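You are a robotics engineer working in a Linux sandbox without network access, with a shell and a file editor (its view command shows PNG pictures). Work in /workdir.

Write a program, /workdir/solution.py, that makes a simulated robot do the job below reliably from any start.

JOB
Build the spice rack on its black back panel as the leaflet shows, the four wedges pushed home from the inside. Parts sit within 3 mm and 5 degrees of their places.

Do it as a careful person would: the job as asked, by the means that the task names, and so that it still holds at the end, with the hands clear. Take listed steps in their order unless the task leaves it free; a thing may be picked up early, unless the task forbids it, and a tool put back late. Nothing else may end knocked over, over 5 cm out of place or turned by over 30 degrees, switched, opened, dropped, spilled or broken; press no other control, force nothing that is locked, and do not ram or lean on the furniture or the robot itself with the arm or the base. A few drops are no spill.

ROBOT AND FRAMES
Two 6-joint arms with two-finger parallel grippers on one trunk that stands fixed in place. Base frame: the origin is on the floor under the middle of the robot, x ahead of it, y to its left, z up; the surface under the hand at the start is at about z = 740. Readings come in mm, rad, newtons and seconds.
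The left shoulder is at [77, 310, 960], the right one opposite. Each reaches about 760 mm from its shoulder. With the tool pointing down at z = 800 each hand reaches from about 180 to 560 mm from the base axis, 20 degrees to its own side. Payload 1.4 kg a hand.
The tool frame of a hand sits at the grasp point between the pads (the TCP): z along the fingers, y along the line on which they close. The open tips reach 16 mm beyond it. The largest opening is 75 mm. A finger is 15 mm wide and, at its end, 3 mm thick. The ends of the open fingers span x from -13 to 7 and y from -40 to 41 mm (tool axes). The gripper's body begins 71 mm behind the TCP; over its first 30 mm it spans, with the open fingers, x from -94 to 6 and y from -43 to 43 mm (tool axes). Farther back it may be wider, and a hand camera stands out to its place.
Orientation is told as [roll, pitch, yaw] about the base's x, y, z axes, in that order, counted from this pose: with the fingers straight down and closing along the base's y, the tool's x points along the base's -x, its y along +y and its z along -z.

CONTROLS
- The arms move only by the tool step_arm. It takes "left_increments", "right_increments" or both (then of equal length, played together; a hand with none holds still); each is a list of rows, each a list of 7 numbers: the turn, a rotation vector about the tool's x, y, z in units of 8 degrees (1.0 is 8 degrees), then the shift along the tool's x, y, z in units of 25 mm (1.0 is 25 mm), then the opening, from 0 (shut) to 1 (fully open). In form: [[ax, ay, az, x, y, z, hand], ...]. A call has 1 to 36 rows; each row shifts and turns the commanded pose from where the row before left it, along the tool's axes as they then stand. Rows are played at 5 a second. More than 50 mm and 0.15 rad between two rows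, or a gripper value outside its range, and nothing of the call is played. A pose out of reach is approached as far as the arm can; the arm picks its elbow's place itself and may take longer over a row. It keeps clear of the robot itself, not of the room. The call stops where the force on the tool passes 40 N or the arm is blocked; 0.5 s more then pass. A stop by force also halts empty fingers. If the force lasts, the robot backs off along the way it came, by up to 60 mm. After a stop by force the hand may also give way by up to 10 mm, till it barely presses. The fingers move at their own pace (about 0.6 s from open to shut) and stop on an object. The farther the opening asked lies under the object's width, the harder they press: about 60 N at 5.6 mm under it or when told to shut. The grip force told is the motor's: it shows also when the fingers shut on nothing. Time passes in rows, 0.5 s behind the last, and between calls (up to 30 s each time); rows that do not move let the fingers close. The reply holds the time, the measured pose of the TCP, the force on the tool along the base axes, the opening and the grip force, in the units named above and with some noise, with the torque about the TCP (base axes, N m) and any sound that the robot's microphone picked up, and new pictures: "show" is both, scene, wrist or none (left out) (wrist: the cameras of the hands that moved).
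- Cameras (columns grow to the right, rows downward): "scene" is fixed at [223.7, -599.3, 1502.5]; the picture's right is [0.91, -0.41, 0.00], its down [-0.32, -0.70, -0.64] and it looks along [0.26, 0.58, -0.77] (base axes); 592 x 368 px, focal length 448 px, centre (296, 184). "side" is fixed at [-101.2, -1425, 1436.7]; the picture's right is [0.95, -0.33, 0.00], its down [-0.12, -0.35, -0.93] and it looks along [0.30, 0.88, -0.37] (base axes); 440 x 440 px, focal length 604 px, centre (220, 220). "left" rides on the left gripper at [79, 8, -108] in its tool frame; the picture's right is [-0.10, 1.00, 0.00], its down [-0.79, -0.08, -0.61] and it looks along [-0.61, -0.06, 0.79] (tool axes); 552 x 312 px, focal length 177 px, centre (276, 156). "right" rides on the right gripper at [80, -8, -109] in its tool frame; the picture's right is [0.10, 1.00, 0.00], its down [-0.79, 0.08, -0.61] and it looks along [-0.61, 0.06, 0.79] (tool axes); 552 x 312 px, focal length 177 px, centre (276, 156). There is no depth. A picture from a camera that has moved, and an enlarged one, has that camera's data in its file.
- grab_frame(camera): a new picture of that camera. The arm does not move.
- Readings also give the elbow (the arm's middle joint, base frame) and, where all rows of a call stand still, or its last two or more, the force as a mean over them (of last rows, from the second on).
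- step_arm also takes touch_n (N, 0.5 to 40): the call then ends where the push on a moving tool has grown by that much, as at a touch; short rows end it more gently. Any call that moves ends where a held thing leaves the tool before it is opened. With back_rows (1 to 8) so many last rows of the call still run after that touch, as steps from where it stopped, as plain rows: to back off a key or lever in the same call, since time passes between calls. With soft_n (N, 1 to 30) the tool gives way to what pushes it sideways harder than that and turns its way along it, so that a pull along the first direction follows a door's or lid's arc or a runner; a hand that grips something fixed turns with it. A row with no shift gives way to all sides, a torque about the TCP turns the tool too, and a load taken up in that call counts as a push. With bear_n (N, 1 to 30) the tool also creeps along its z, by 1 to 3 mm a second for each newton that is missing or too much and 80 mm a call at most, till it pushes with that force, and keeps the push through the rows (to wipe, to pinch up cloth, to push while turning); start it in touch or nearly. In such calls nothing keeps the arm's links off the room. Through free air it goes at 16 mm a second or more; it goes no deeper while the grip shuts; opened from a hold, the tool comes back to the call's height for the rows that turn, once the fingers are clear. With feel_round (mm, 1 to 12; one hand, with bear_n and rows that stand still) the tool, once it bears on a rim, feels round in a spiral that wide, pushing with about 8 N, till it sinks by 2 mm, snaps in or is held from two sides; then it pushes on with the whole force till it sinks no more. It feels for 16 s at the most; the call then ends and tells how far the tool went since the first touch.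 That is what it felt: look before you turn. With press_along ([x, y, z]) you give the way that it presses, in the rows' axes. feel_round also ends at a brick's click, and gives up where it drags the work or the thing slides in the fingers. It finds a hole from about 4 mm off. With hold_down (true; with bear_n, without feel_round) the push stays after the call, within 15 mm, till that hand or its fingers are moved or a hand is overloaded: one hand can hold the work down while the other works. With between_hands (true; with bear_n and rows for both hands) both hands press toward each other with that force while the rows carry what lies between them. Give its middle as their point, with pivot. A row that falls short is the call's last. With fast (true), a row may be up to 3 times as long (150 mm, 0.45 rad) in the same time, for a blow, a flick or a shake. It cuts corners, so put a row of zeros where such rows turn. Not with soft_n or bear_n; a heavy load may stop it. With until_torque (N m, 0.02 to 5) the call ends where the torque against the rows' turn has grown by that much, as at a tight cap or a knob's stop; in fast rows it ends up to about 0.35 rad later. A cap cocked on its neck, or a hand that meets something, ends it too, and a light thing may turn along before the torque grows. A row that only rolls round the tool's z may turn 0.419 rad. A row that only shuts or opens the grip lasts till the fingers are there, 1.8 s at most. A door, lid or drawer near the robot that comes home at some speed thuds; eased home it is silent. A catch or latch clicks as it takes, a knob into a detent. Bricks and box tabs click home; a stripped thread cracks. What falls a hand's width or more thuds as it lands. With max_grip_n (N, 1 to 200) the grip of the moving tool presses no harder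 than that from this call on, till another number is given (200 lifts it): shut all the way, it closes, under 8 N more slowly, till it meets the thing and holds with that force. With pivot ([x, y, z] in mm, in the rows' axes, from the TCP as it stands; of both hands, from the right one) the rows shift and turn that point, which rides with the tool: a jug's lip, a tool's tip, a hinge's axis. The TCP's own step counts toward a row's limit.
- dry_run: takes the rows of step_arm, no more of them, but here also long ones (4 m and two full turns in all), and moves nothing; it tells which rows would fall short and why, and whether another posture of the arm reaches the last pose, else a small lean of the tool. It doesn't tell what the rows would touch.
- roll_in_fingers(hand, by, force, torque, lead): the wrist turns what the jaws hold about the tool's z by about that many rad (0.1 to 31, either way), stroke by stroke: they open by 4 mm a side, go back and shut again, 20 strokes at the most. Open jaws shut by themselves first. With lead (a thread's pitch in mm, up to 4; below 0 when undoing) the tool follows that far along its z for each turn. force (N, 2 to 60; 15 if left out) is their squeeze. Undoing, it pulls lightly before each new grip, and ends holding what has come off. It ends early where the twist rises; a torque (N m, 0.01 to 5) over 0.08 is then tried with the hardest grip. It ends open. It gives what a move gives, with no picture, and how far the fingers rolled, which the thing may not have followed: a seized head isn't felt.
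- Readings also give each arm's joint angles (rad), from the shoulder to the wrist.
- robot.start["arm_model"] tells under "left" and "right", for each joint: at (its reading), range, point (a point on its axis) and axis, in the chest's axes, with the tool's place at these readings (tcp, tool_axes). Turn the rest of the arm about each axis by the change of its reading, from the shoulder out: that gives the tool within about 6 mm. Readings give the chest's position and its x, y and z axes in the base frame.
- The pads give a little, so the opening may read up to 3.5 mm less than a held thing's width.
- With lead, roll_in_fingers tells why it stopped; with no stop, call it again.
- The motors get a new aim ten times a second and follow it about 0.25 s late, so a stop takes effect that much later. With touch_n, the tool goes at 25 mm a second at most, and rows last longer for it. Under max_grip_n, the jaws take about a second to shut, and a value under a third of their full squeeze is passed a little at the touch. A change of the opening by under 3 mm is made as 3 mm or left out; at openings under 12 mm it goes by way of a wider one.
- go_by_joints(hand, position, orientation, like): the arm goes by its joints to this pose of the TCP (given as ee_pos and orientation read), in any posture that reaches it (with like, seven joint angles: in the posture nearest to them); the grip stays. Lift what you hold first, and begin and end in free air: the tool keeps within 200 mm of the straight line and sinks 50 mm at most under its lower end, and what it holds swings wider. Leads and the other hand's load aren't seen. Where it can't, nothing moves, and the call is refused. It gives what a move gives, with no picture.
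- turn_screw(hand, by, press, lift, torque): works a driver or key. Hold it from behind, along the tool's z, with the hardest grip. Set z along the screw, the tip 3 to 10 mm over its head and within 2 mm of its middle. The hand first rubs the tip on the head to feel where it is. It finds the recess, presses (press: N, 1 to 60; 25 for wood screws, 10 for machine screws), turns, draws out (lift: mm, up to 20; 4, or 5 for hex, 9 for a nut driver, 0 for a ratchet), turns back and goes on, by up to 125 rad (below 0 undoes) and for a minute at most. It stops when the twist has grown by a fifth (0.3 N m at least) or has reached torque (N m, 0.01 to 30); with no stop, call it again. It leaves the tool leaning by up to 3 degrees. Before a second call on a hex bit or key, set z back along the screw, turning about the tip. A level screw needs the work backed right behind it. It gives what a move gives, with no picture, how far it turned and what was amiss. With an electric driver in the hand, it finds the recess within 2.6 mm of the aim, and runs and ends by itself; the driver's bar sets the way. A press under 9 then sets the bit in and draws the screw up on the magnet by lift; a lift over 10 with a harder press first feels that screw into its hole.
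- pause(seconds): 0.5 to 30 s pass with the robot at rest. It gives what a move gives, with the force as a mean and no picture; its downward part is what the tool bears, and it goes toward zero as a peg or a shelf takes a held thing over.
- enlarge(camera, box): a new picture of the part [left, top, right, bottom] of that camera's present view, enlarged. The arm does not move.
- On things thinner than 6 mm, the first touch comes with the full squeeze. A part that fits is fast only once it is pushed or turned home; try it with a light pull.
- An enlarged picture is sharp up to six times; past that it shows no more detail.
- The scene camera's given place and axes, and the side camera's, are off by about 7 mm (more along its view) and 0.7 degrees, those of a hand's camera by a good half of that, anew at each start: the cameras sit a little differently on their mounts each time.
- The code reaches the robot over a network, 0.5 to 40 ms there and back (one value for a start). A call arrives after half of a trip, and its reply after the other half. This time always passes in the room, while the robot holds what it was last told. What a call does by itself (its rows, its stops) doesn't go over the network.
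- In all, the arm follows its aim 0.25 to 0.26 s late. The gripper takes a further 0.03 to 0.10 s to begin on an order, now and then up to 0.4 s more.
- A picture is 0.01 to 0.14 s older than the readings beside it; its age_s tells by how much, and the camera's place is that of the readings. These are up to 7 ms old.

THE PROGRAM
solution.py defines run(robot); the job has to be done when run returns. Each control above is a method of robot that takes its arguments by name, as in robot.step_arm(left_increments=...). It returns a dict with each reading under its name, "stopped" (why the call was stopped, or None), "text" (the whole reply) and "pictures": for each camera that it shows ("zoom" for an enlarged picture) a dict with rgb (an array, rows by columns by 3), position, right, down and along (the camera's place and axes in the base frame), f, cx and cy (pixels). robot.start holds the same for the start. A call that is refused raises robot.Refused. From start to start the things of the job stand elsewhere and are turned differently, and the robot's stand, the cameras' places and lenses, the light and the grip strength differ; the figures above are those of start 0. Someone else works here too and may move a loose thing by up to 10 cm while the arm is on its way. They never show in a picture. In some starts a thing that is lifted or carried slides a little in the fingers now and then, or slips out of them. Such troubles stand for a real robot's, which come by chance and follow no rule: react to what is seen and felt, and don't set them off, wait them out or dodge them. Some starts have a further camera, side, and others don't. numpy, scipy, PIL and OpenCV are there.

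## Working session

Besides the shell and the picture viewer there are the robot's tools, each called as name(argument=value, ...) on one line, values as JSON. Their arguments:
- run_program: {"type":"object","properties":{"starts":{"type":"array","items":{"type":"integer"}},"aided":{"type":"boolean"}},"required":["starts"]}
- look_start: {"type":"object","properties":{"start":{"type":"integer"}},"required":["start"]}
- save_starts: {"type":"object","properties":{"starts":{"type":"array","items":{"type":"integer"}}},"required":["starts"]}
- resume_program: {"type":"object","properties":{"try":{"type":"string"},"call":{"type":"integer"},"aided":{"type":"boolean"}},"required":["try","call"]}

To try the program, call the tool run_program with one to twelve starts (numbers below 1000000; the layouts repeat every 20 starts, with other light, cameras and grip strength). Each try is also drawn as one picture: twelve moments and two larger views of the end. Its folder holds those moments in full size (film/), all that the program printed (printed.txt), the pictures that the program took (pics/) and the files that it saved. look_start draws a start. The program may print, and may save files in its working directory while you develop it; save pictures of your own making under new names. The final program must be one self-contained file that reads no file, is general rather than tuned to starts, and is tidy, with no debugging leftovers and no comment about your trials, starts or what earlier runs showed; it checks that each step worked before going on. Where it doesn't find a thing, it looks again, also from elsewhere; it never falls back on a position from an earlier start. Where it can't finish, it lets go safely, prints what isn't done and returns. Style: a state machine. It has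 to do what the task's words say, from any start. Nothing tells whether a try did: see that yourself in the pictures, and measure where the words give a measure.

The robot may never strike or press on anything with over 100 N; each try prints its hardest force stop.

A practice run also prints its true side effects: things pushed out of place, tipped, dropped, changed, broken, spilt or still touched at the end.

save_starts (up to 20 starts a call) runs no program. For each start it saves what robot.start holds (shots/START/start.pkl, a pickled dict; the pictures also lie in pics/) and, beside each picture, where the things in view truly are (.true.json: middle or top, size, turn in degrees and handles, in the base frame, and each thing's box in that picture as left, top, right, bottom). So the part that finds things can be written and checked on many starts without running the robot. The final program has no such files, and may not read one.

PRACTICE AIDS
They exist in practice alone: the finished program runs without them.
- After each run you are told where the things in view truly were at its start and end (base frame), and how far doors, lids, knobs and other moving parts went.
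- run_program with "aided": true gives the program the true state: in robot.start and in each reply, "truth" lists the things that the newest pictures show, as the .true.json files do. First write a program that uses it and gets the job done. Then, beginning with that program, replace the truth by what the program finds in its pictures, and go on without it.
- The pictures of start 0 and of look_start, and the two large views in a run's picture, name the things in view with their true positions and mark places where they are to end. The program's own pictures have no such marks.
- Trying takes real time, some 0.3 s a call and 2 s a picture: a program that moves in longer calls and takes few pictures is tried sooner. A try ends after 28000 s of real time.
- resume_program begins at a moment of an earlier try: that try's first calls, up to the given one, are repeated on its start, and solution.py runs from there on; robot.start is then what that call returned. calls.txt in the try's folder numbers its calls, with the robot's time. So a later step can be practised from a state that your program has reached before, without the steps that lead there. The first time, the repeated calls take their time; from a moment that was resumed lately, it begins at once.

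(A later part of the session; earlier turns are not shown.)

View /workdir/v/z.png

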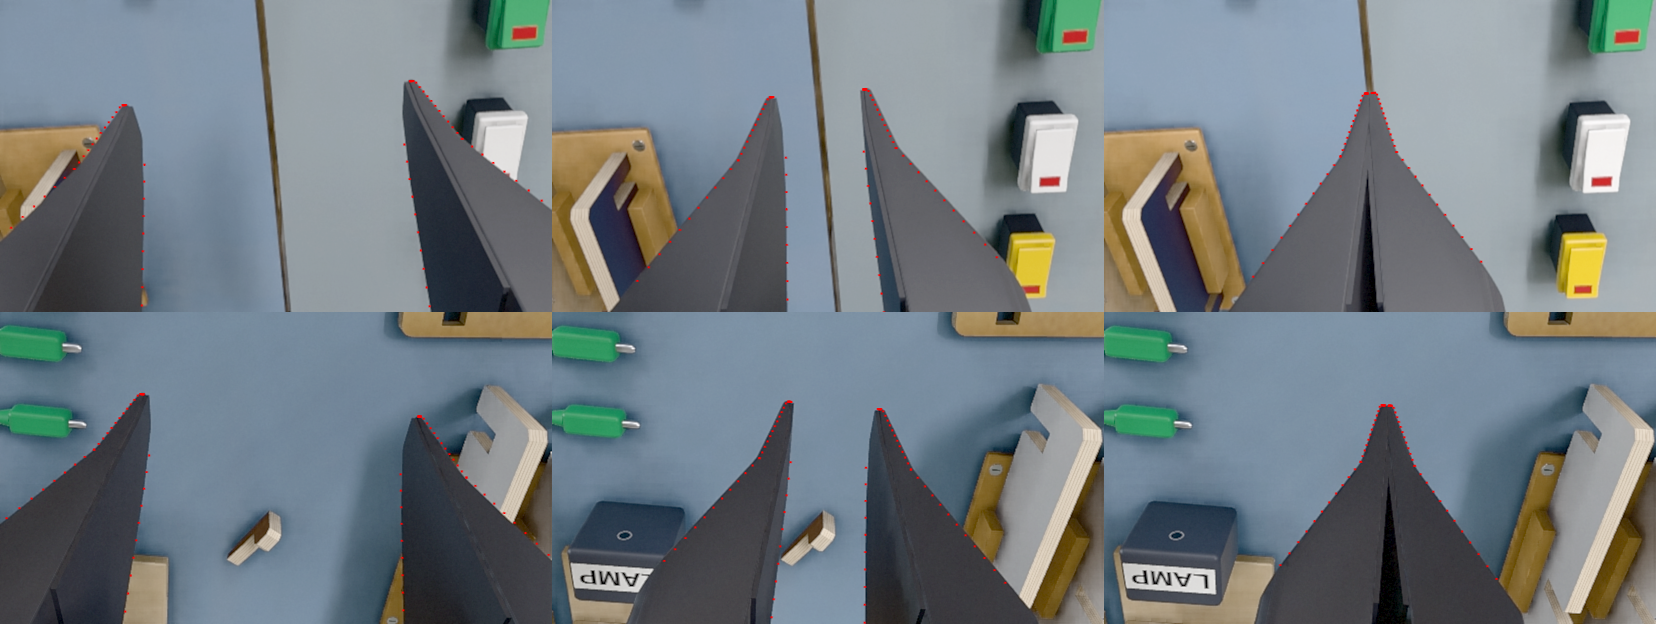

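```bash
cd /workdir && ls && cat src/a_geom.py
```

```text
__pycache__
dev.py
fing.py
geo.py
kcal.pkl
kcal.py
kcal2.py
kin.py
lib0.py
pics
rect.py
runs
sheet.py
shots
solution.py
src
start0
t1.py
t2.py
v
import cv2
import numpy as np
from scipy.spatial.transform import Rotation

# ---------------------------------------------------------------- poses


def rot(axis, degrees):
    """Pose that turns about the x, y or z axis."""
    return pose(R=Rotation.from_euler(axis, degrees, degrees=True).as_matrix())


def shift(x=0.0, y=0.0, z=0.0):
    return pose([x, y, z])


def pose(p=(0.0, 0.0, 0.0), R=np.eye(3)):
    T = np.eye(4)
    T[:3, :3], T[:3, 3] = R, p
    return T


def inv(T):
    return pose(-T[:3, :3].T @ T[:3, 3], T[:3, :3].T)


def apply(T, points):
    return np.asarray(points, float) @ T[:3, :3].T + T[:3, 3]


def turn_of(R):
    return cv2.Rodrigues(np.ascontiguousarray(R[:3, :3]))[0].ravel()


def from_turn(v):
    return cv2.Rodrigues(np.asarray(v, float))[0]


def from_vector(v):
    """Pose from a shift and a rotation vector."""
    return pose(v[:3], from_turn(v[3:]))


def to_vector(T):
    return np.r_[T[:3, 3], Rotation.from_matrix(T[:3, :3]).as_rotvec()]


def yaw_of(T):
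    return np.degrees(np.arctan2(T[1, 0], T[0, 0]))


def wrap(degrees):
    return (degrees + 180.0) % 360.0 - 180.0


def spread(mm, degrees):
    """Covariance of a pose from standard deviations along and about its own axes."""
    return np.diag(np.r_[np.broadcast_to(mm, 3), np.radians(np.broadcast_to(degrees, 3))] ** 2 + 1e-12)


# ---------------------------------------------------------------- the kit

BENCH_Z = 740.0
BENCH, PLY, NAVY, BIRCH, WHITE, OAK, WALNUT, UNKNOWN = range(8)


def box(u0, u1, v0, v1):
    return [(u0, v0), (u1, v0), (u1, v1), (u0, v1)]


def rounded(half_u, half_v, r):
    points = []
    for k, (su, sv) in enumerate([(1, 1), (-1, 1), (-1, -1), (1, -1)]):
        for a in np.radians(90 * k + np.linspace(0, 90, 4)):
            points.append((su * (half_u - r) + r * np.cos(a), sv * (half_v - r) + r * np.sin(a)))
    return points


def notch(u, width, mouth, floor, bevel, way):
    """Outline of a slot with a bevelled mouth, for an outline that runs along u in the given way."""
    half, inward = way * width / 2, np.sign(floor - mouth) * bevel
    return [(u - half - way * bevel, mouth), (u - half, mouth + inward), (u - half, floor),
            (u + half, floor), (u + half, mouth + inward), (u + half + way * bevel, mouth)]


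def tongue(u, width, root, tip, bevel, way):
    """Outline of a tab or tenon with a bevelled tip."""
    half, back = way * width / 2, np.sign(root - tip) * bevel
    return [(u - half, root), (u - half, tip + back), (u - half + way * bevel, tip),
            (u + half - way * bevel, tip), (u + half, tip + back), (u + half, root)]


class Board:
    """A flat cut-out. Its frame sits in the middle of its bounding box, x along its length;
    an upright board has its thickness along y, a lying one along z."""

    def __init__(self, outline, holes, thickness, upright, face, rim=PLY):
        loops = [np.array(outline, float)] + [np.array(h, float)[::-1] for h in holes]
        low, high = loops[0].min(0), loops[0].max(0)
        self.loops = [loop - (low + high) / 2 for loop in loops]
        self.half = np.r_[(high - low) / 2, thickness / 2]
        self.plane = rot("x", 90) if upright else np.eye(4)
        self.size = np.abs(self.plane[:3, :3] @ self.half) * 2
        self.face, self.rim = face, rim
        self.start = np.vstack(self.loops)
        self.run = np.vstack([np.roll(loop, -1, 0) - loop for loop in self.loops])
        self.edges = self._edges()

    def _edges(self):
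        """Rows of (start, end, outward direction) for every convex edge."""
        edges, w = [], self.half[2]
        for loop in self.loops:
            for before, a, b in zip(np.roll(loop, 1, 0), loop, np.roll(loop, -1, 0)):
                t0, t1 = (a - before) / np.hypot(*(a - before)), (b - a) / np.hypot(*(b - a))
                for side in (-1, 1):
                    edges.append([[*a, side * w], [*b, side * w], [t1[1], -t1[0], side]])
                if t0[0] * t1[1] - t0[1] * t1[0] > 0.3:
                    edges.append([[*a, -w], [*a, w], [t0[1] + t1[1], -t0[0] - t1[0], 0]])
        return np.array(edges) @ self.plane[:3, :3].T

    def corners(self):
        return np.array([[a, b, c] for a in (-1, 1) for b in (-1, 1) for c in (-1, 1)]) * self.size / 2

    def contains(self, uv):
        rise = uv[:, 1:2] - self.start[:, 1]
        along = rise / np.where(self.run[:, 1] == 0, 1e-12, self.run[:, 1])
        crossed = (along >= 0) & (along < 1) & (self.start[:, 0] + along * self.run[:, 0] > uv[:, 0:1])
        return crossed.sum(1) % 2 == 1

    def cast(self, T, origin, rays):
        """Where rays from one origin first meet the board at pose T: ray parameter and material."""
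        back = inv(T @ self.plane)
        o, d = apply(back, origin), rays @ back[:3, :3].T + 1e-12
        t0, t1 = (-self.half - o) / d, (self.half - o) / d
        near = np.flatnonzero(np.maximum(np.minimum(t0, t1).max(1), 0) <= np.maximum(t0, t1).min(1))
        hit, material = np.full(len(rays), np.inf), np.full(len(rays), self.rim)
        if len(near):
            d, cap = d[near], np.minimum(t0, t1)[near, 2]
            cap = np.where((cap > 0) & self.contains(o[:2] + cap[:, None] * d[:, :2]), cap, np.inf)
            gap = self.start - o[:2]
            det = d[:, :1] * self.run[:, 1] - d[:, 1:2] * self.run[:, 0] + 1e-12
            t = (gap[:, 0] * self.run[:, 1] - gap[:, 1] * self.run[:, 0]) / det
            s = (gap[:, 0] * d[:, 1:2] - gap[:, 1] * d[:, :1]) / det
            on_wall = (t > 0) & (s >= 0) & (s <= 1) & (np.abs(o[2] + t * d[:, 2:]) <= self.half[2])
            wall = np.where(on_wall, t, np.inf).min(1)
            hit[near] = np.minimum(cap, wall)
            material[near] = np.where(cap <= wall, self.face, self.rim)
        return hit, material


SIDE_X, SHELF_Y, RAIL_Y = 100.0, (-75.0, 15.0), (-32.0, 58.0)
TABS = ((-40.0, 40.0), (57.0, 24.0))

BACK = Board(rounded(130, 100, 8),
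             [box(x - 6.3, x + 6.3, y - w / 2 - 0.3, y + w / 2 + 0.3) for x in (-SIDE_X, SIDE_X) for y, w in TABS],
             12, False, NAVY)
SIDE = Board([(-95, 11.5)] + tongue(*TABS[0], 11.5, 0, 1, 1) + tongue(*TABS[1], 11.5, 0, 1, 1)
             + [(95, 11.5), (95, 59.5), (91.5, 68), (83, 71.5)]
             + tongue(RAIL_Y[1], 22, 71.5, 98, 3, -1) + notch(SHELF_Y[1], 9.6, 71.5, 41.3, 1.5, -1)
             + tongue(RAIL_Y[0], 22, 71.5, 98, 3, -1) + notch(SHELF_Y[0], 9.6, 71.5, 41.3, 1.5, -1) + [(-95, 71.5)],
             [box(y - 4.8, y + 4.8, 80.2, 88.8) for y in RAIL_Y], 12, True, BIRCH)
SHELF = Board([(-122, 0)] + notch(-SIDE_X, 12.6, 0, 30.2, 1.5, 1) + notch(SIDE_X, 12.6, 0, 30.2, 1.5, 1)
              + [(122, 0), (122, 56), (118, 60)] + notch(0, 9.6, 60, 29.8, 1.5, -1) + [(-118, 60), (-122, 56)],
              [], 9, True, WHITE)
DIVIDER = Board([(-61, 0)] + notch(-45, 9.6, 0, 30.2, 1.5, 1) + notch(45, 9.6, 0, 30.2, 1.5, 1)
                + [(61, 0), (61, 56), (57, 60), (-57, 60), (-61, 56)], [], 9, True, NAVY)
RAIL = Board(rounded(127, 17, 6), [box(x - 6.3, x + 6.3, -11.3, 11.3) for x in (-SIDE_X, SIDE_X)], 9, False, OAK)
WEDGE = Board([(-23, 0), (22, 0), (23, 1), (23, 5.5), (6.5, 8), (-7, 8), (-7, 19), (-10, 22), (-20, 22), (-23, 19)],
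              [], 9, True, WALNUT)
CLEAT = Board(box(-36, 36, 0, 22), [], 8, True, OAK, OAK)
```

```bash
cd /workdir && cat src/b_fit.py && cat dev.py && cat kin.py && cat lib0.py
```

```text
# ---------------------------------------------------------------- fitting boards to pictures

# Log brightness and log red-to-blue ratio of each material, and how much light and shade vary them.
LOOK = np.array([[4.6, -0.5], [5.0, 0.25], [3.7, -0.45], [5.0, 0.3], [5.1, 0.0], [4.5, 0.85], [3.9, 0.8], [4.5, 0.0]])
LOOK_SPREAD = np.array([[0.3, 0.12], [0.45, 0.15], [0.45, 0.2], [0.35, 0.12], [0.35, 0.1], [0.3, 0.25],
                        [0.35, 0.3], [1.0, 0.5]])


class Node:
    """A frame that hangs on another one. A fit may move it within its covariance (None: it is fixed)."""

    def __init__(self, local, cov=None, parent=None, board=None):
        self.local, self.cov, self.parent, self.board = local, cov, parent, board

    @property
    def world(self):
        return self.local if self.parent is None else self.parent.world @ self.local

    def chain(self):
        return [self] + ([] if self.parent is None else self.parent.chain())

    def attach(self, parent):
        self.local = self.world if parent is None else inv(parent.world) @ self.world
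        self.parent = parent


class View:
    """A picture and the node of the camera that took it (x right, y down, z along the view)."""

    def __init__(self, picture, camera, hidden=None):
        self.camera, self.hidden = camera, hidden
        self.f, self.centre = picture["f"], np.array([picture["cx"], picture["cy"]]) - 0.5
        self.rgb = np.asarray(picture["rgb"])
        self.size = np.array(self.rgb.shape[1::-1])
        self.smooth = cv2.GaussianBlur(self.rgb.astype(np.float32), (0, 0), 0.7)

    def project(self, points):
        p = apply(inv(self.camera.world), points)
        return self.centre + self.f * p[..., :2] / np.maximum(p[..., 2:], 1e-3)

    def rays(self, pixels):
        flat = (pixels - self.centre) / self.f
        return np.c_[flat, np.ones(len(flat))] @ self.camera.world[:3, :3].T

    def shows(self, pixels, margin=3):
        inside = ((pixels > margin) & (pixels < self.size - 1 - margin)).all(-1)
        if self.hidden is not None:
            at = np.clip(np.rint(pixels), 0, self.size - 1).astype(int)
            inside &= self.hidden[at[..., 1], at[..., 0]] == 0
        return inside

    def sample(self, pixels):
        pixels = pixels.astype(np.float32)
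        return cv2.remap(self.smooth, pixels[..., 0], pixels[..., 1], cv2.INTER_LINEAR,
                         borderMode=cv2.BORDER_REPLICATE)


def colour(rgb):
    """Log brightness and log red-to-blue ratio."""
    return np.stack([np.log(rgb.mean(-1) + 15), np.log((rgb[..., 0] + 15) / (rgb[..., 2] + 15))], -1)


def cast(things, origin, rays):
    """First thing or bench that each ray meets: ray parameter and material."""
    down = rays[:, 2] < -1e-6
    hit = np.where(down, (BENCH_Z - origin[2]) / np.where(down, rays[:, 2], -1), np.inf)
    material = np.where(down, BENCH, UNKNOWN)
    for thing in things:
        t, m = thing.board.cast(thing.world, origin, rays)
        material, hit = np.where(t < hit, m, material), np.minimum(t, hit)
    return hit, material


def edge_points(view, thing, things, spacing):
    """Points on the thing's visible edges: place, pixel, normal in the picture, materials at both sides, edge."""
    camera = view.camera.world
    to_camera = inv(camera) @ thing.world
    edges = thing.board.edges
    a, b = apply(to_camera, edges[:, 0]), apply(to_camera, edges[:, 1])
    index = np.flatnonzero(np.maximum(a[:, 2], b[:, 2]) > 25)
    a, b = a[index], b[index]
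    for p, q in ((a, b), (b, a)):
        cut = p[:, 2] < 20
        p[cut] += (q[cut] - p[cut]) * ((20 - p[cut, 2]) / (q[cut, 2] - p[cut, 2]))[:, None]
    run = view.f * (b[:, :2] / b[:, 2:] - a[:, :2] / a[:, 2:])
    length = np.hypot(*run.T) + 1e-9
    count = np.where(length > 3.5, np.clip(np.rint(length / spacing), 1, 400), 0).astype(int)
    which = np.repeat(np.arange(len(a)), count)
    s = ((np.arange(len(which)) - np.repeat(np.cumsum(count) - count, count) + 0.5) / count[which])[:, None]
    wa, wb = (1 - s) / a[which, 2:], s / b[which, 2:]
    points = apply(camera, (a[which] * wa + b[which] * wb) / (wa + wb))
    pixels = view.project(points)
    keep = view.shows(pixels)
    which, points, pixels = which[keep], points[keep], pixels[keep]
    sight = points + 0.05 * edges[index[which], 2] @ thing.world[:3, :3].T - camera[:3, 3]
    keep = (1 - cast(things, camera[:3, 3], sight)[0]) * np.linalg.norm(sight, axis=1) < 0.8
    which, points, pixels = which[keep], points[keep], pixels[keep]
    normals = run[which] @ np.array([[0, 1], [-1, 0]]) / length[which, None]
    beside = view.rays(np.vstack([pixels - 1.5 * normals, pixels + 1.5 * normals]))
    materials = cast(things, camera[:3, 3], beside)[1].reshape(2, -1).T
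    return points, pixels, normals, materials, index[which]


def edge_candidates(view, pixels, normals, materials, reach, most=5):
    """The best colour steps along each normal: their offsets in pixels and their weights."""
    span = int(np.ceil(reach.max())) + 4
    offsets = np.arange(-span, span + 1.0)
    line = pixels[:, None] + offsets[:, None] * normals[:, None]
    across = normals[:, None, ::-1] * [1, -1]
    rgb = sum(view.sample(line + k * across) for k in (-1.5, 0, 1.5)) / 3
    slope = np.zeros(rgb.shape[:2])
    slope[:, 1:-1] = np.linalg.norm(rgb[:, 2:] - rgb[:, :-2], axis=2)
    left, mid, right = slope[:, 2:-4], slope[:, 3:-3], slope[:, 4:-2]
    tone = colour(rgb)
    step = (tone[:, 5:-1] + tone[:, 6:] - tone[:, :-6] - tone[:, 1:-5]) / 2
    expected = LOOK[materials[:, 1]] - LOOK[materials[:, 0]]
    variance = (LOOK_SPREAD[materials] ** 2).sum(1) + (0.3 * expected) ** 2
    agreement = np.exp(-0.5 * ((step - 0.85 * expected[:, None]) ** 2 / variance[:, None]).sum(2))
    contrast = mid / (rgb[:, 3:-3].mean(2) + 40)
    weight = contrast ** 2 / (contrast ** 2 + 0.16 ** 2) * (0.03 + agreement)
    weight *= (mid > left) & (mid >= right) & (np.abs(offsets[3:-3]) <= reach[:, None] + 1)
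    weight *= view.shows(line[:, 3:-3], 2)
    place = offsets[3:-3] + 0.5 * (left - right) / np.minimum(left - 2 * mid + right, -1e-6)
    best = np.argsort(-weight, axis=1)[:, :most]
    weight = np.take_along_axis(weight, best, 1)
    return np.where(weight > 0, np.take_along_axis(place, best, 1), 0.0), weight


class Fit:
    """Moves cameras and things within their covariances until the boards' edges lie on the pictures' edges."""

    OUTLIER = 0.04
    NOISE = 0.55

    def __init__(self, targets, things, views):
        self.targets, self.things = list(targets), list(dict.fromkeys(list(targets) + list(things)))
        chains = [n for end in self.targets + [v.camera for v in views] for n in end.chain()]
        self.nodes = [n for n in dict.fromkeys(chains) if n.cov is not None]
        self.prior = [n.local.copy() for n in self.nodes]
        self.information = np.zeros((6 * len(self.nodes),) * 2)
        for k, node in enumerate(self.nodes):
            self.information[6 * k:6 * k + 6, 6 * k:6 * k + 6] = np.linalg.inv(node.cov)
        self.cov = np.linalg.inv(self.information)
        self.found, self.count, self.score = {}, {}, 0.0

    def _jacobian(self, view, thing, points, normals):
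        camera = view.camera.world
        p = apply(inv(camera), points)
        pull = np.c_[normals, -(normals * p[:, :2]).sum(1) / p[:, 2]] * (view.f / p[:, 2:]) @ camera[:3, :3].T
        J = np.zeros((len(points), 6 * len(self.nodes)))
        for k, node in enumerate(self.nodes):
            sign = (node in thing.chain()) - (node in view.camera.chain())
            if sign:
                T = node.world
                J[:, 6 * k:6 * k + 3] = sign * pull @ T[:3, :3]
                J[:, 6 * k + 3:6 * k + 6] = sign * np.cross(points - T[:3, 3], pull) @ T[:3, :3]
        return J

    def _measure(self, views, spacing, reach):
        rows = []
        for view in views:
            for number, thing in enumerate(self.targets):
                points, pixels, normals, materials, edge = edge_points(view, thing, self.things, spacing)
                if len(points):
                    J = self._jacobian(view, thing, points, normals)
                    doubt = np.sqrt(((J @ self.cov) * J).sum(1))
                    offsets, weights = edge_candidates(view, pixels, normals, materials, np.clip(3 * doubt, 3, reach))
                    share = 1 / np.sqrt(1 + np.bincount(edge)[edge] * spacing / 60)
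                    rows.append((J, offsets, weights, share, np.full(len(J), number), materials[:, 0] != materials[:, 1]))
        return [np.concatenate(column) for column in zip(*rows)]

    def _match(self, moved, offsets, weights, blur):
        """For each hypothesis and point: the likelihood of the edge there and the offset that it suggests."""
        near = weights * np.exp(-0.5 * ((offsets - moved[..., None]) / blur) ** 2)
        total = near.sum(-1)
        return total, (near * offsets).sum(-1) / (total + 1e-12)

    def step(self, views, spacing=6.0, reach=30.0, tries=1):
        """One round of measuring and moving; several tries start from draws of the present uncertainty."""
        rows = self._measure(views, spacing, reach)
        self.found, self.count = dict.fromkeys(self.targets, 0.0), dict.fromkeys(self.targets, 0)
        if not rows:
            return self
        J, offsets, weights, share, owner, plain = rows
        drift = np.concatenate([to_vector(inv(T) @ n.local) for T, n in zip(self.prior, self.nodes)])
        moves = np.random.default_rng(0).standard_normal((tries, len(drift))) @ np.linalg.cholesky(self.cov).T
        moves[0] = 0
        widest = np.clip(np.median(np.sqrt(((J @ self.cov) * J).sum(1))) / (1.5 if tries > 1 else 1), 1.0, reach / 4)
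        for stage, blur in enumerate(np.r_[np.geomspace(widest, self.NOISE, 9), [self.NOISE] * 3]):
            total, aim = self._match(moves @ J.T, offsets, weights, blur)
            scores = np.log1p(total / self.OUTLIER) @ share
            scores -= 0.5 * (((moves + drift) @ self.information) * (moves + drift)).sum(1)
            kept = np.argsort(-scores)[:max(min(tries, 4), int(tries * 0.6 ** stage))]
            weight = total[kept] / (total[kept] + self.OUTLIER * 3) * share / blur ** 2
            hessian = (J.T * weight[:, None]) @ J + self.information
            gradient = (weight * aim[kept]) @ J - self.information @ drift
            moves = np.linalg.solve(hessian, gradient[..., None])[..., 0]
        for k, node in enumerate(self.nodes):
            node.local = node.local @ from_vector(moves[0, 6 * k:6 * k + 6])
        self.cov, self.score = np.linalg.inv(hessian[0]), scores.max()
        on_edge = self._match(J @ moves[0], offsets, weights, 0.9)[0] > 0.12
        for number, thing in enumerate(self.targets):
            mine = (owner == number) & plain
            self.count[thing] = int(mine.sum())
            self.found[thing] = float(on_edge[mine].mean()) if mine.any() else 0.0
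        return self

    def loosen(self, factor):
        """Widens the uncertainty again, but not beyond what it was before the fit."""
        self.cov = np.linalg.inv(self.information + (np.linalg.inv(self.cov) - self.information) / factor ** 2)
        return self

    def cov_of(self, node):
        k = 6 * self.nodes.index(node)
        return self.cov[k:k + 6, k:k + 6]

    def undo(self):
        for node, T in zip(self.nodes, self.prior):
            node.local = T.copy()
import numpy as np,cv2,pickle,json,glob,os,sys,time
from PIL import Image
def draw(M,view,things,targets=None,scale=1,gamma=.8,spacing=3,label=None):
    im=(255*(view.rgb/255.)**gamma).astype('u1')
    if view.hidden is not None:
        im=im.copy();im[cv2.morphologyEx(view.hidden,cv2.MORPH_GRADIENT,np.ones((2,2),'u1'))>0]=(0,160,0)
    im=cv2.resize(im,None,fx=scale,fy=scale,interpolation=cv2.INTER_CUBIC)
    for t in (targets or things):
        pts,px,n,m,e=M.edge_points(view,t,things,spacing*2)
        for p in (px+.5)*scale-.5:
            cv2.circle(im,(int(p[0]*16),int(p[1]*16)),12 if scale>1 else 8,(255,0,0),-1,cv2.LINE_AA,4)
    if label: cv2.putText(im,label,(3,12),0,.42,(255,255,0),1,cv2.LINE_AA)
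    return im
def grid(ims,cols,out='/workdir/v/z.png'):
    h=max(i.shape[0] for i in ims);w=max(i.shape[1] for i in ims)
    W=np.zeros((h*((len(ims)+cols-1)//cols),w*cols,3),'u1')
    for j,i in enumerate(ims): W[(j//cols)*h:(j//cols)*h+i.shape[0],(j%cols)*w:(j%cols)*w+i.shape[1]]=i
    Image.fromarray(W).save(out)
def load(parts):
    import types
    M=types.ModuleType('M');sys.modules['M']=M
    for p in parts:
        f=glob.glob(f'/workdir/src/{p}_*.py')[0]
        exec(compile(open(f).read(),f,'exec'),M.__dict__)
    return M
def camT(p):
    from scipy.spatial.transform import Rotation
    T=np.eye(4);T[:3,:3]=Rotation.from_matrix(np.c_[p['right'],p['down'],p['along']]).as_matrix();T[:3,3]=p['position'];return T
def truth_nodes(M,truth):
    B={'spice rack back':M.BACK,'birch side panel':M.SIDE,'white shelf strip':M.SHELF,'oak guard rail':M.RAIL,'walnut wedge':M.WEDGE,'black divider':M.DIVIDER}
    out=[]
    for t in truth:
        if t['name'] in B:
            c=np.array(t['centre'],float)
            if t['name']=='oak guard rail' and c[2]<750:c[2]=744.5
            n=M.Node(M.shift(*c)@M.rot('z',t['yaw']),None,None,B[t['name']]);n.name=t['name'];out.append(n)
    return out
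def start_truth(s):
    th={}
    for f in sorted(glob.glob(f'/workdir/shots/{s%20}/pics/*.true.json')):
        for t in json.load(open(f))['things']: th[(t['name'],tuple(t['centre']))]=t
    return list(th.values())
np.set_printoptions(precision=2,suppress=True,linewidth=200)
import numpy as np
from scipy.spatial.transform import Rotation as Rot
J=[0,1,3,4,5,6]
def hat(v): return np.array([[0,-v[2],v[1]],[v[2],0,-v[0]],[-v[1],v[0],0.]])
def expm(v):
    a=np.linalg.norm(v)
    if a<1e-12: return np.eye(3)
    K=hat(v/a); return np.eye(3)+np.sin(a)*K+(1-np.cos(a))*K@K
def logm(R): return Rot.from_matrix(R).as_rotvec()
class Kin:
    def __init__(s,m,chest=(0,0,960.)):
        s.at=np.array(m['at'])[J];s.rng=np.array(m['range'])[J]
        s.pt=np.array(m['point'])[J]+chest;s.ax=np.array(m['axis'])[J];s.ax/=np.linalg.norm(s.ax,axis=1)[:,None]
        s.tcp=np.array(m['tcp'])+chest;s.R=Rot.from_matrix(np.array(m['tool_axes']).T).as_matrix()
    def fk(s,q):
        R=np.eye(3);t=np.zeros(3);P=[];A=[]
        for i in range(6):
            P.append(R@s.pt[i]+t);A.append(R@s.ax[i])
            E=expm(s.ax[i]*(q[i]-s.at[i]));t=R@(s.pt[i]-E@s.pt[i])+t;R=R@E
        return R@s.tcp+t,R@s.R,np.array(P),np.array(A)
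    def ik(s,p,R,q=None):
        q=np.array(s.at if q is None else q,float)
        for it in range(60):
            t,Rc,P,A=s.fk(q)
            e=np.r_[p-t,logm(R@Rc.T)*200]
            if np.linalg.norm(e)<.05:break
            Jm=np.vstack([np.cross(A,t-P).T,A.T*200])
            d=np.linalg.solve(Jm.T@Jm+np.eye(6)*100,Jm.T@e)
            q=q+d*min(1,.5/np.abs(d).max())
            q[2]=max(q[2],.0)
        return q,np.linalg.norm(e)
    def margin(s,p,R,q=None):
        q,e=s.ik(p,R,q)
        if e>1: return -1,q
        return np.minimum(q-s.rng[:,0],s.rng[:,1]-q).min(),q
import numpy as np, pickle, time
from scipy.spatial.transform import Rotation as Rot
R0=np.diag([-1.,1,-1])
def ori2R(o): return Rot.from_euler('xyz',o).as_matrix()@R0
def R2ori(R): return Rot.from_matrix(R@R0.T).as_euler('xyz')
def Rz(d): return Rot.from_euler('z',d,degrees=True).as_matrix()
def Ry(d): return Rot.from_euler('y',d,degrees=True).as_matrix()
def Rx(d): return Rot.from_euler('x',d,degrees=True).as_matrix()
class Arm:
    def __init__(s,robot,h):
        s.r=robot;s.h=h;s.last=robot.start
        s.p=np.array(robot.start[h+'_ee_pos']);s.R=ori2R(robot.start[h+'_orientation']);s.g=1.0
    def meas(s): return np.array(s.last[s.h+'_ee_pos']),ori2R(s.last[s.h+'_orientation'])
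    def rows(s,p,R,g=None,step=30,astep=0.12):
        if g is None:g=s.g
        rv=Rot.from_matrix(s.R.T@R).as_rotvec();d=np.array(p)-s.p
        n=int(max(1,np.ceil(np.linalg.norm(d)/step),np.ceil(np.linalg.norm(rv)/astep)))
        out=[];Rc=s.R
        for i in range(n):
            out.append([*(rv/n/np.radians(8)),*(Rc.T@d/n/25),g])
            Rc=Rc@Rot.from_rotvec(rv/n).as_matrix()
        s.p=np.array(p,float);s.R=R;s.g=g
        return [[float(x) for x in r] for r in out]
    def go(s,p,R=None,g=None,step=30,hold=0,**k):
        rows=s.rows(p,s.R if R is None else R,g,step)+[[0,0,0,0,0,0,s.g]]*hold
        for i in range(0,len(rows),36):
            s.last=s.r.step_arm(**{s.h+'_increments':rows[i:i+36]},**k)
        return s.last
    def rep(s,tag=''):
        p,R=s.meas()
        print(tag,s.h,'t',s.last['time_s'],'cmd',s.p.round(1),'err',(p-s.p).round(1),np.degrees(Rot.from_matrix(R@s.R.T).as_rotvec()).round(2),'F',s.last[s.h+'_ft_force'],'q',s.last[s.h+'_joint angles'],s.last['stopped'])
def proj(p,X):
    X=np.atleast_2d(X)-p['position']
    z=X@p['along']
    return np.c_[p['cx']+p['f']*(X@p['right'])/z,p['cy']+p['f']*(X@p['down'])/z]
def settle(A,p,R,n=2):
    A.go(p,R,show='none')
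    for i in range(n):
        pm,Rm=A.meas()
        A.go(A.p+np.array(p)-pm,R@Rm.T@A.R,show='none')
def tiles(robot,A,store,tag,z=3,region=None):
    full=robot.grab_frame(camera=A.h)['pictures'][A.h]
    w,h=552/z,312/z
    l,t,r,b=region
    pics=[]
    for y in np.arange(t,b-1,h):
        for x in np.arange(l,r-1,w):
            pics.append(robot.enlarge(camera=A.h,box=[x,y,x+w,y+h])['pictures']['zoom'])
    store.append(dict(tag=tag,full=full,tiles=pics,hand=A.h,read={k:v for k,v in A.last.items() if k not in('pictures',)}))
```

View /workdir/start0/pics/000_scene.png

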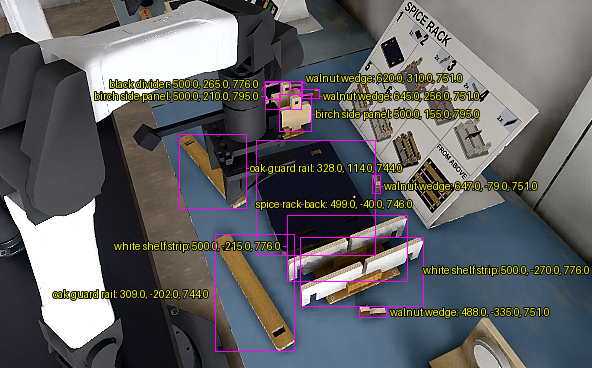

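```bash
cd /workdir && cat kcal2.py && echo ------- && cat fing.py && echo ---- && cat solution.py && ls runs v
```

```text
from dev import *
from kin import Kin,J as JI
M=load('ab');globals().update(M.__dict__)
from scipy.optimize import least_squares
out=pickle.load(open('kcal.pkl','rb'))
for (s,h),D in out.items():
    K=Kin(pickle.load(open(f'shots/{s}/start.pkl','rb'))['arm_model'][h])
    P=[d for d in D if d[0]=='pose' and d[5]>.55]
    print('==',s,h,len(P),'found',np.array([d[5] for d in D if d[0]=='pose']).round(1))
    E=np.array([np.r_[d[3][:3,3]-d[2][:3,3],np.degrees(turn_of(d[3][:3,:3]@d[2][:3,:3].T))] for d in P]);print('raw mean',E.mean(0),'sd',E.std(0))
    def torque(q):
        t,R,Pt,A=K.fk(q);pts=[((Pt[1]+Pt[2])/2,1.4,1),((Pt[2]+Pt[3])/2,1.,2),(Pt[3],.45,3),(Pt[4],.4,4),((Pt[5]+t)/2-R[:,0]*20-R[:,2]*20,.9,5)]
        return np.array([sum(np.cross(c-Pt[j],[0,0,-9.81*m])@A[j] for c,m,k in pts if k>=j)/1000 for j in range(6)])
    for mode in (0,1,2):
        def res(x,raw=False):
            r=[]
            for d in P:
                q=d[1];dq=x[6:12]+(x[12:18]*torque(q) if mode else 0)
                a=pose(*K.fk(q)[:2][::1]);b=pose(*K.fk(q+dq)[:2]);T=b@inv(a)@d[2]@from_vector(x[:6])
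                if mode==2: T=from_vector(x[18:24])@T
                r.append(np.r_[T[:3,3]-d[3][:3,3],np.degrees(turn_of(T[:3,:3]@d[3][:3,:3].T))])
            r=np.array(r)
            if raw: return r
            return np.r_[(r/[1,1,1,.3,.3,.3]).ravel(),x/np.r_[[5,5,10,.008,.008,.008],[.04]*6,[.02]*6,[3,3,3,.005,.005,.005]]]
        x=least_squares(res,np.zeros(24),loss='soft_l1',x_scale=np.r_[[5,5,10,.008,.008,.008],[.04]*12,[3,3,3,.005,.005,.005]]).x
        print(mode,'rms',res(x,True).std(0),'mount',x[:3],np.degrees(x[3:6]),'off',np.degrees(x[6:12]),'flex',np.degrees(x[12:18]))
    Fi=[d for d in D if d[0].startswith('fine')]
    E=np.array([np.r_[d[3][:3,3]-d[2][:3,3],np.degrees(turn_of(d[3][:3,:3]@d[2][:3,:3].T))] for d in Fi]);print('fine sd',E.std(0), 'step sd',np.diff(E,axis=0).std(0))
    if h=='left' and s==12:
        for d,e in zip(Fi,E): print(d[6][:3,3]-Fi[0][6][:3,3],e-E.mean(0))
-------
from dev import *
from lib0 import ori2R
from scipy.optimize import least_squares
M=load('ab');globals().update(M.__dict__)
data=[]
for s in (3,12):
    am,S=pickle.load(open(f'runs/007_start{s}/S.pkl','rb'))
    for h in('left','right'):
        F=[e for e in S if e['tag']=='finger' and e['hand']==h]
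        e=F[0];M0=inv(pose(e['read'][h+'_ee_pos'],ori2R(e['read'][h+'_orientation'])))@camT(e['pics'][0])
        data.append((M0,[(e['pics'][1],e['read'][h+'_width']) for e in F[:4]]))
print(data[0][0],data[1][0])
def segs(x,w):
    a0,z1,a1,a2,x0,x2,g0,g2=x
    out=[]
    for sg in(-1,1):
        P=lambda X,Y,Z:np.array([X,sg*(w/2+Y),Z])
        out+=[(P(6.5,a0,15),P(6.5,a1,z1),sg),(P(6.5,a1,z1),P(6.5,a2,-45),sg),(P(6.5,.6,16),P(6.5,a0-.6,16),0)]
        if w>20: out+=[(P(x0,g0,14),P(x2,g2,-25),-sg)]
    return out
x=np.array([3,-13,7.5,20,-6,-43,0,1.3]);mt=np.zeros((4,6))
def proj(p,T,X):
    c=apply(inv(T),X);return np.array([p['cx'],p['cy']])-.5+p['f']*c[...,:2]/c[...,2:]
for it,R in enumerate((25,25,12,6,4,3,2,2)):
    obs=[]
    for k,(M0,P) in enumerate(data):
        T=M0@from_vector(mt[k])
        for p,w in P:
            v=View(p,Node(T))
            for j,(a,b,sg) in enumerate(segs(x,w)):
                n=25 if sg else 3
                X=a+(b-a)*np.linspace(.1,.9,n)[:,None];px=proj(p,T,X);d=px[-1]-px[0];nn=np.array([-d[1],d[0]])/np.hypot(*d)
                if sg: nn*=np.sign(nn[0]*sg)
                else: nn*=-np.sign(nn[1])
                ok=v.shows(px)
                if not ok.any():continue
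                px=px[ok];N=np.tile(nn,(len(px),1));o,wt=edge_candidates(v,px,N,np.tile([NAVY,UNKNOWN],(len(px),1)),np.full(len(px),R))
                g=wt[:,0]>.3;obs.append((k,p,w,j,(px+o[:,:1]*N)[g]))
    def res(z):
        r=[]
        for k,p,w,j,q in obs:
            a,b,sg=segs(z[:8],w)[j];u=proj(p,data[k][0]@from_vector(z[8+6*k:14+6*k]),np.array([a,b]));d=u[1]-u[0]
            r.append((q-u[0])@[-d[1],d[0]]/np.hypot(*d))
        return np.r_[np.concatenate(r),(z[8:].reshape(4,6)/[5,5,8,.004,.004,.004]).ravel(),(z[:8]-[3,-13,7.5,20,-6,-43,0,1.3])/[1,3,2,3,1,2,.3,1]]
    o=least_squares(res,np.r_[x,mt.ravel()],loss='cauchy',f_scale=max(.5,R/5),x_scale=np.r_[np.ones(8),np.tile([1,1,1,.01,.01,.01],4)],max_nfev=25);x=o.x[:8];mt=o.x[8:].reshape(4,6)
print(x,np.median(abs(o.fun)));print(mt*[1,1,1,57,57,57])
ims=[]
for k,(M0,P) in enumerate(data[:2]):
    for p,w in (P[0],P[2],P[3]):
        im=(255*(p['rgb']/255.)**.6).astype('u1')
        for a,b,sg in segs(x,w):
            for q in proj(p,M0@from_vector(mt[k]),a+(b-a)*np.linspace(0,1,12)[:,None]): cv2.circle(im,(int(q[0]*16),int(q[1]*16)),8,(255,0,0),-1,cv2.LINE_AA,4)
        ims.append(im)
grid(ims,3)
----
import os,sys
sys.path.insert(0,'/workdir')
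from lib0 import *
from kin import *
def go(A,p,R,n=1,g=None):
    for i in range(n):
        A.p,A.R=A.meas();A.go(p,R,g=g,show='none')
def run(robot):
    A=Arm(robot,'right');S=[]
    sd=robot.start['pictures']['side']
    p=np.array([400,-380,900.]);v=p+[0,0,40]-sd['position'];v/=np.linalg.norm(v)
    az=np.degrees(np.arctan2(v[1],v[0]));el=np.degrees(np.arcsin(v[2]))
    for R,g in((Rz(az-90)@Rx(el)@R0,.12),(Rz(az)@Ry(-el)@R0,1),(Rz(az)@Ry(-el)@R0,.12)):
        go(A,p,R,3,g);A.rep();print(A.last['text'][-300:])
        pm,Rm=A.meas()
        for c,w in((pm-Rm[:,2]*100,75),(pm-Rm[:,2]*35,36.6)):
            u=proj(sd,c)[0]
            S.append((pm,Rm,robot.enlarge(camera='side',box=[u[0]-w,u[1]-w,u[0]+w,u[1]+w])['pictures']['zoom']))
    pickle.dump(S,open('S.pkl','wb'))
    go(A,[350,-380,900],R0,2)
    r=A.go([700,-380,900],R0,show='none');print(r['text'],r['stopped'])
    A.rep();print(robot.dry_run(right_increments=[[0,0,0,-4,0,0,1]]))
    go(A,[250,-250,830],Rz(80)@R0,1);print(A.last['text'][-400:],A.last['stopped'])
    go(A,[220,-250,790],Rz(80)@R0,1);print(A.last['text'][-400:],A.last['stopped'])
runs:
002_start4
003_start4
004_start10
005_start18
005_start19
006_start17
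006_start5
006_start6
006_start7
007_start12
007_start3
008_start10

v:
scenes0.png
scenes18.png
scenes9.png
t0.png
t1.png
t10.png
t11.png
t12.png
t13.png
t14.png
t15.png
t2.png
t3.png
t4.png
t5.png
t6.png
t7.png
t8.png
t9.png
t_back.png
t_back2.png
t_div.png
t_div2.png
t_rail.png
t_rail2.png
t_shelf.png
t_shelfL.png
t_shelfL2.png
t_side.png
t_side2.png
t_side3.png
t_top.png
t_wedge.png
t_wedge2.png
t_wedge3.png
z.png
z2.png
```

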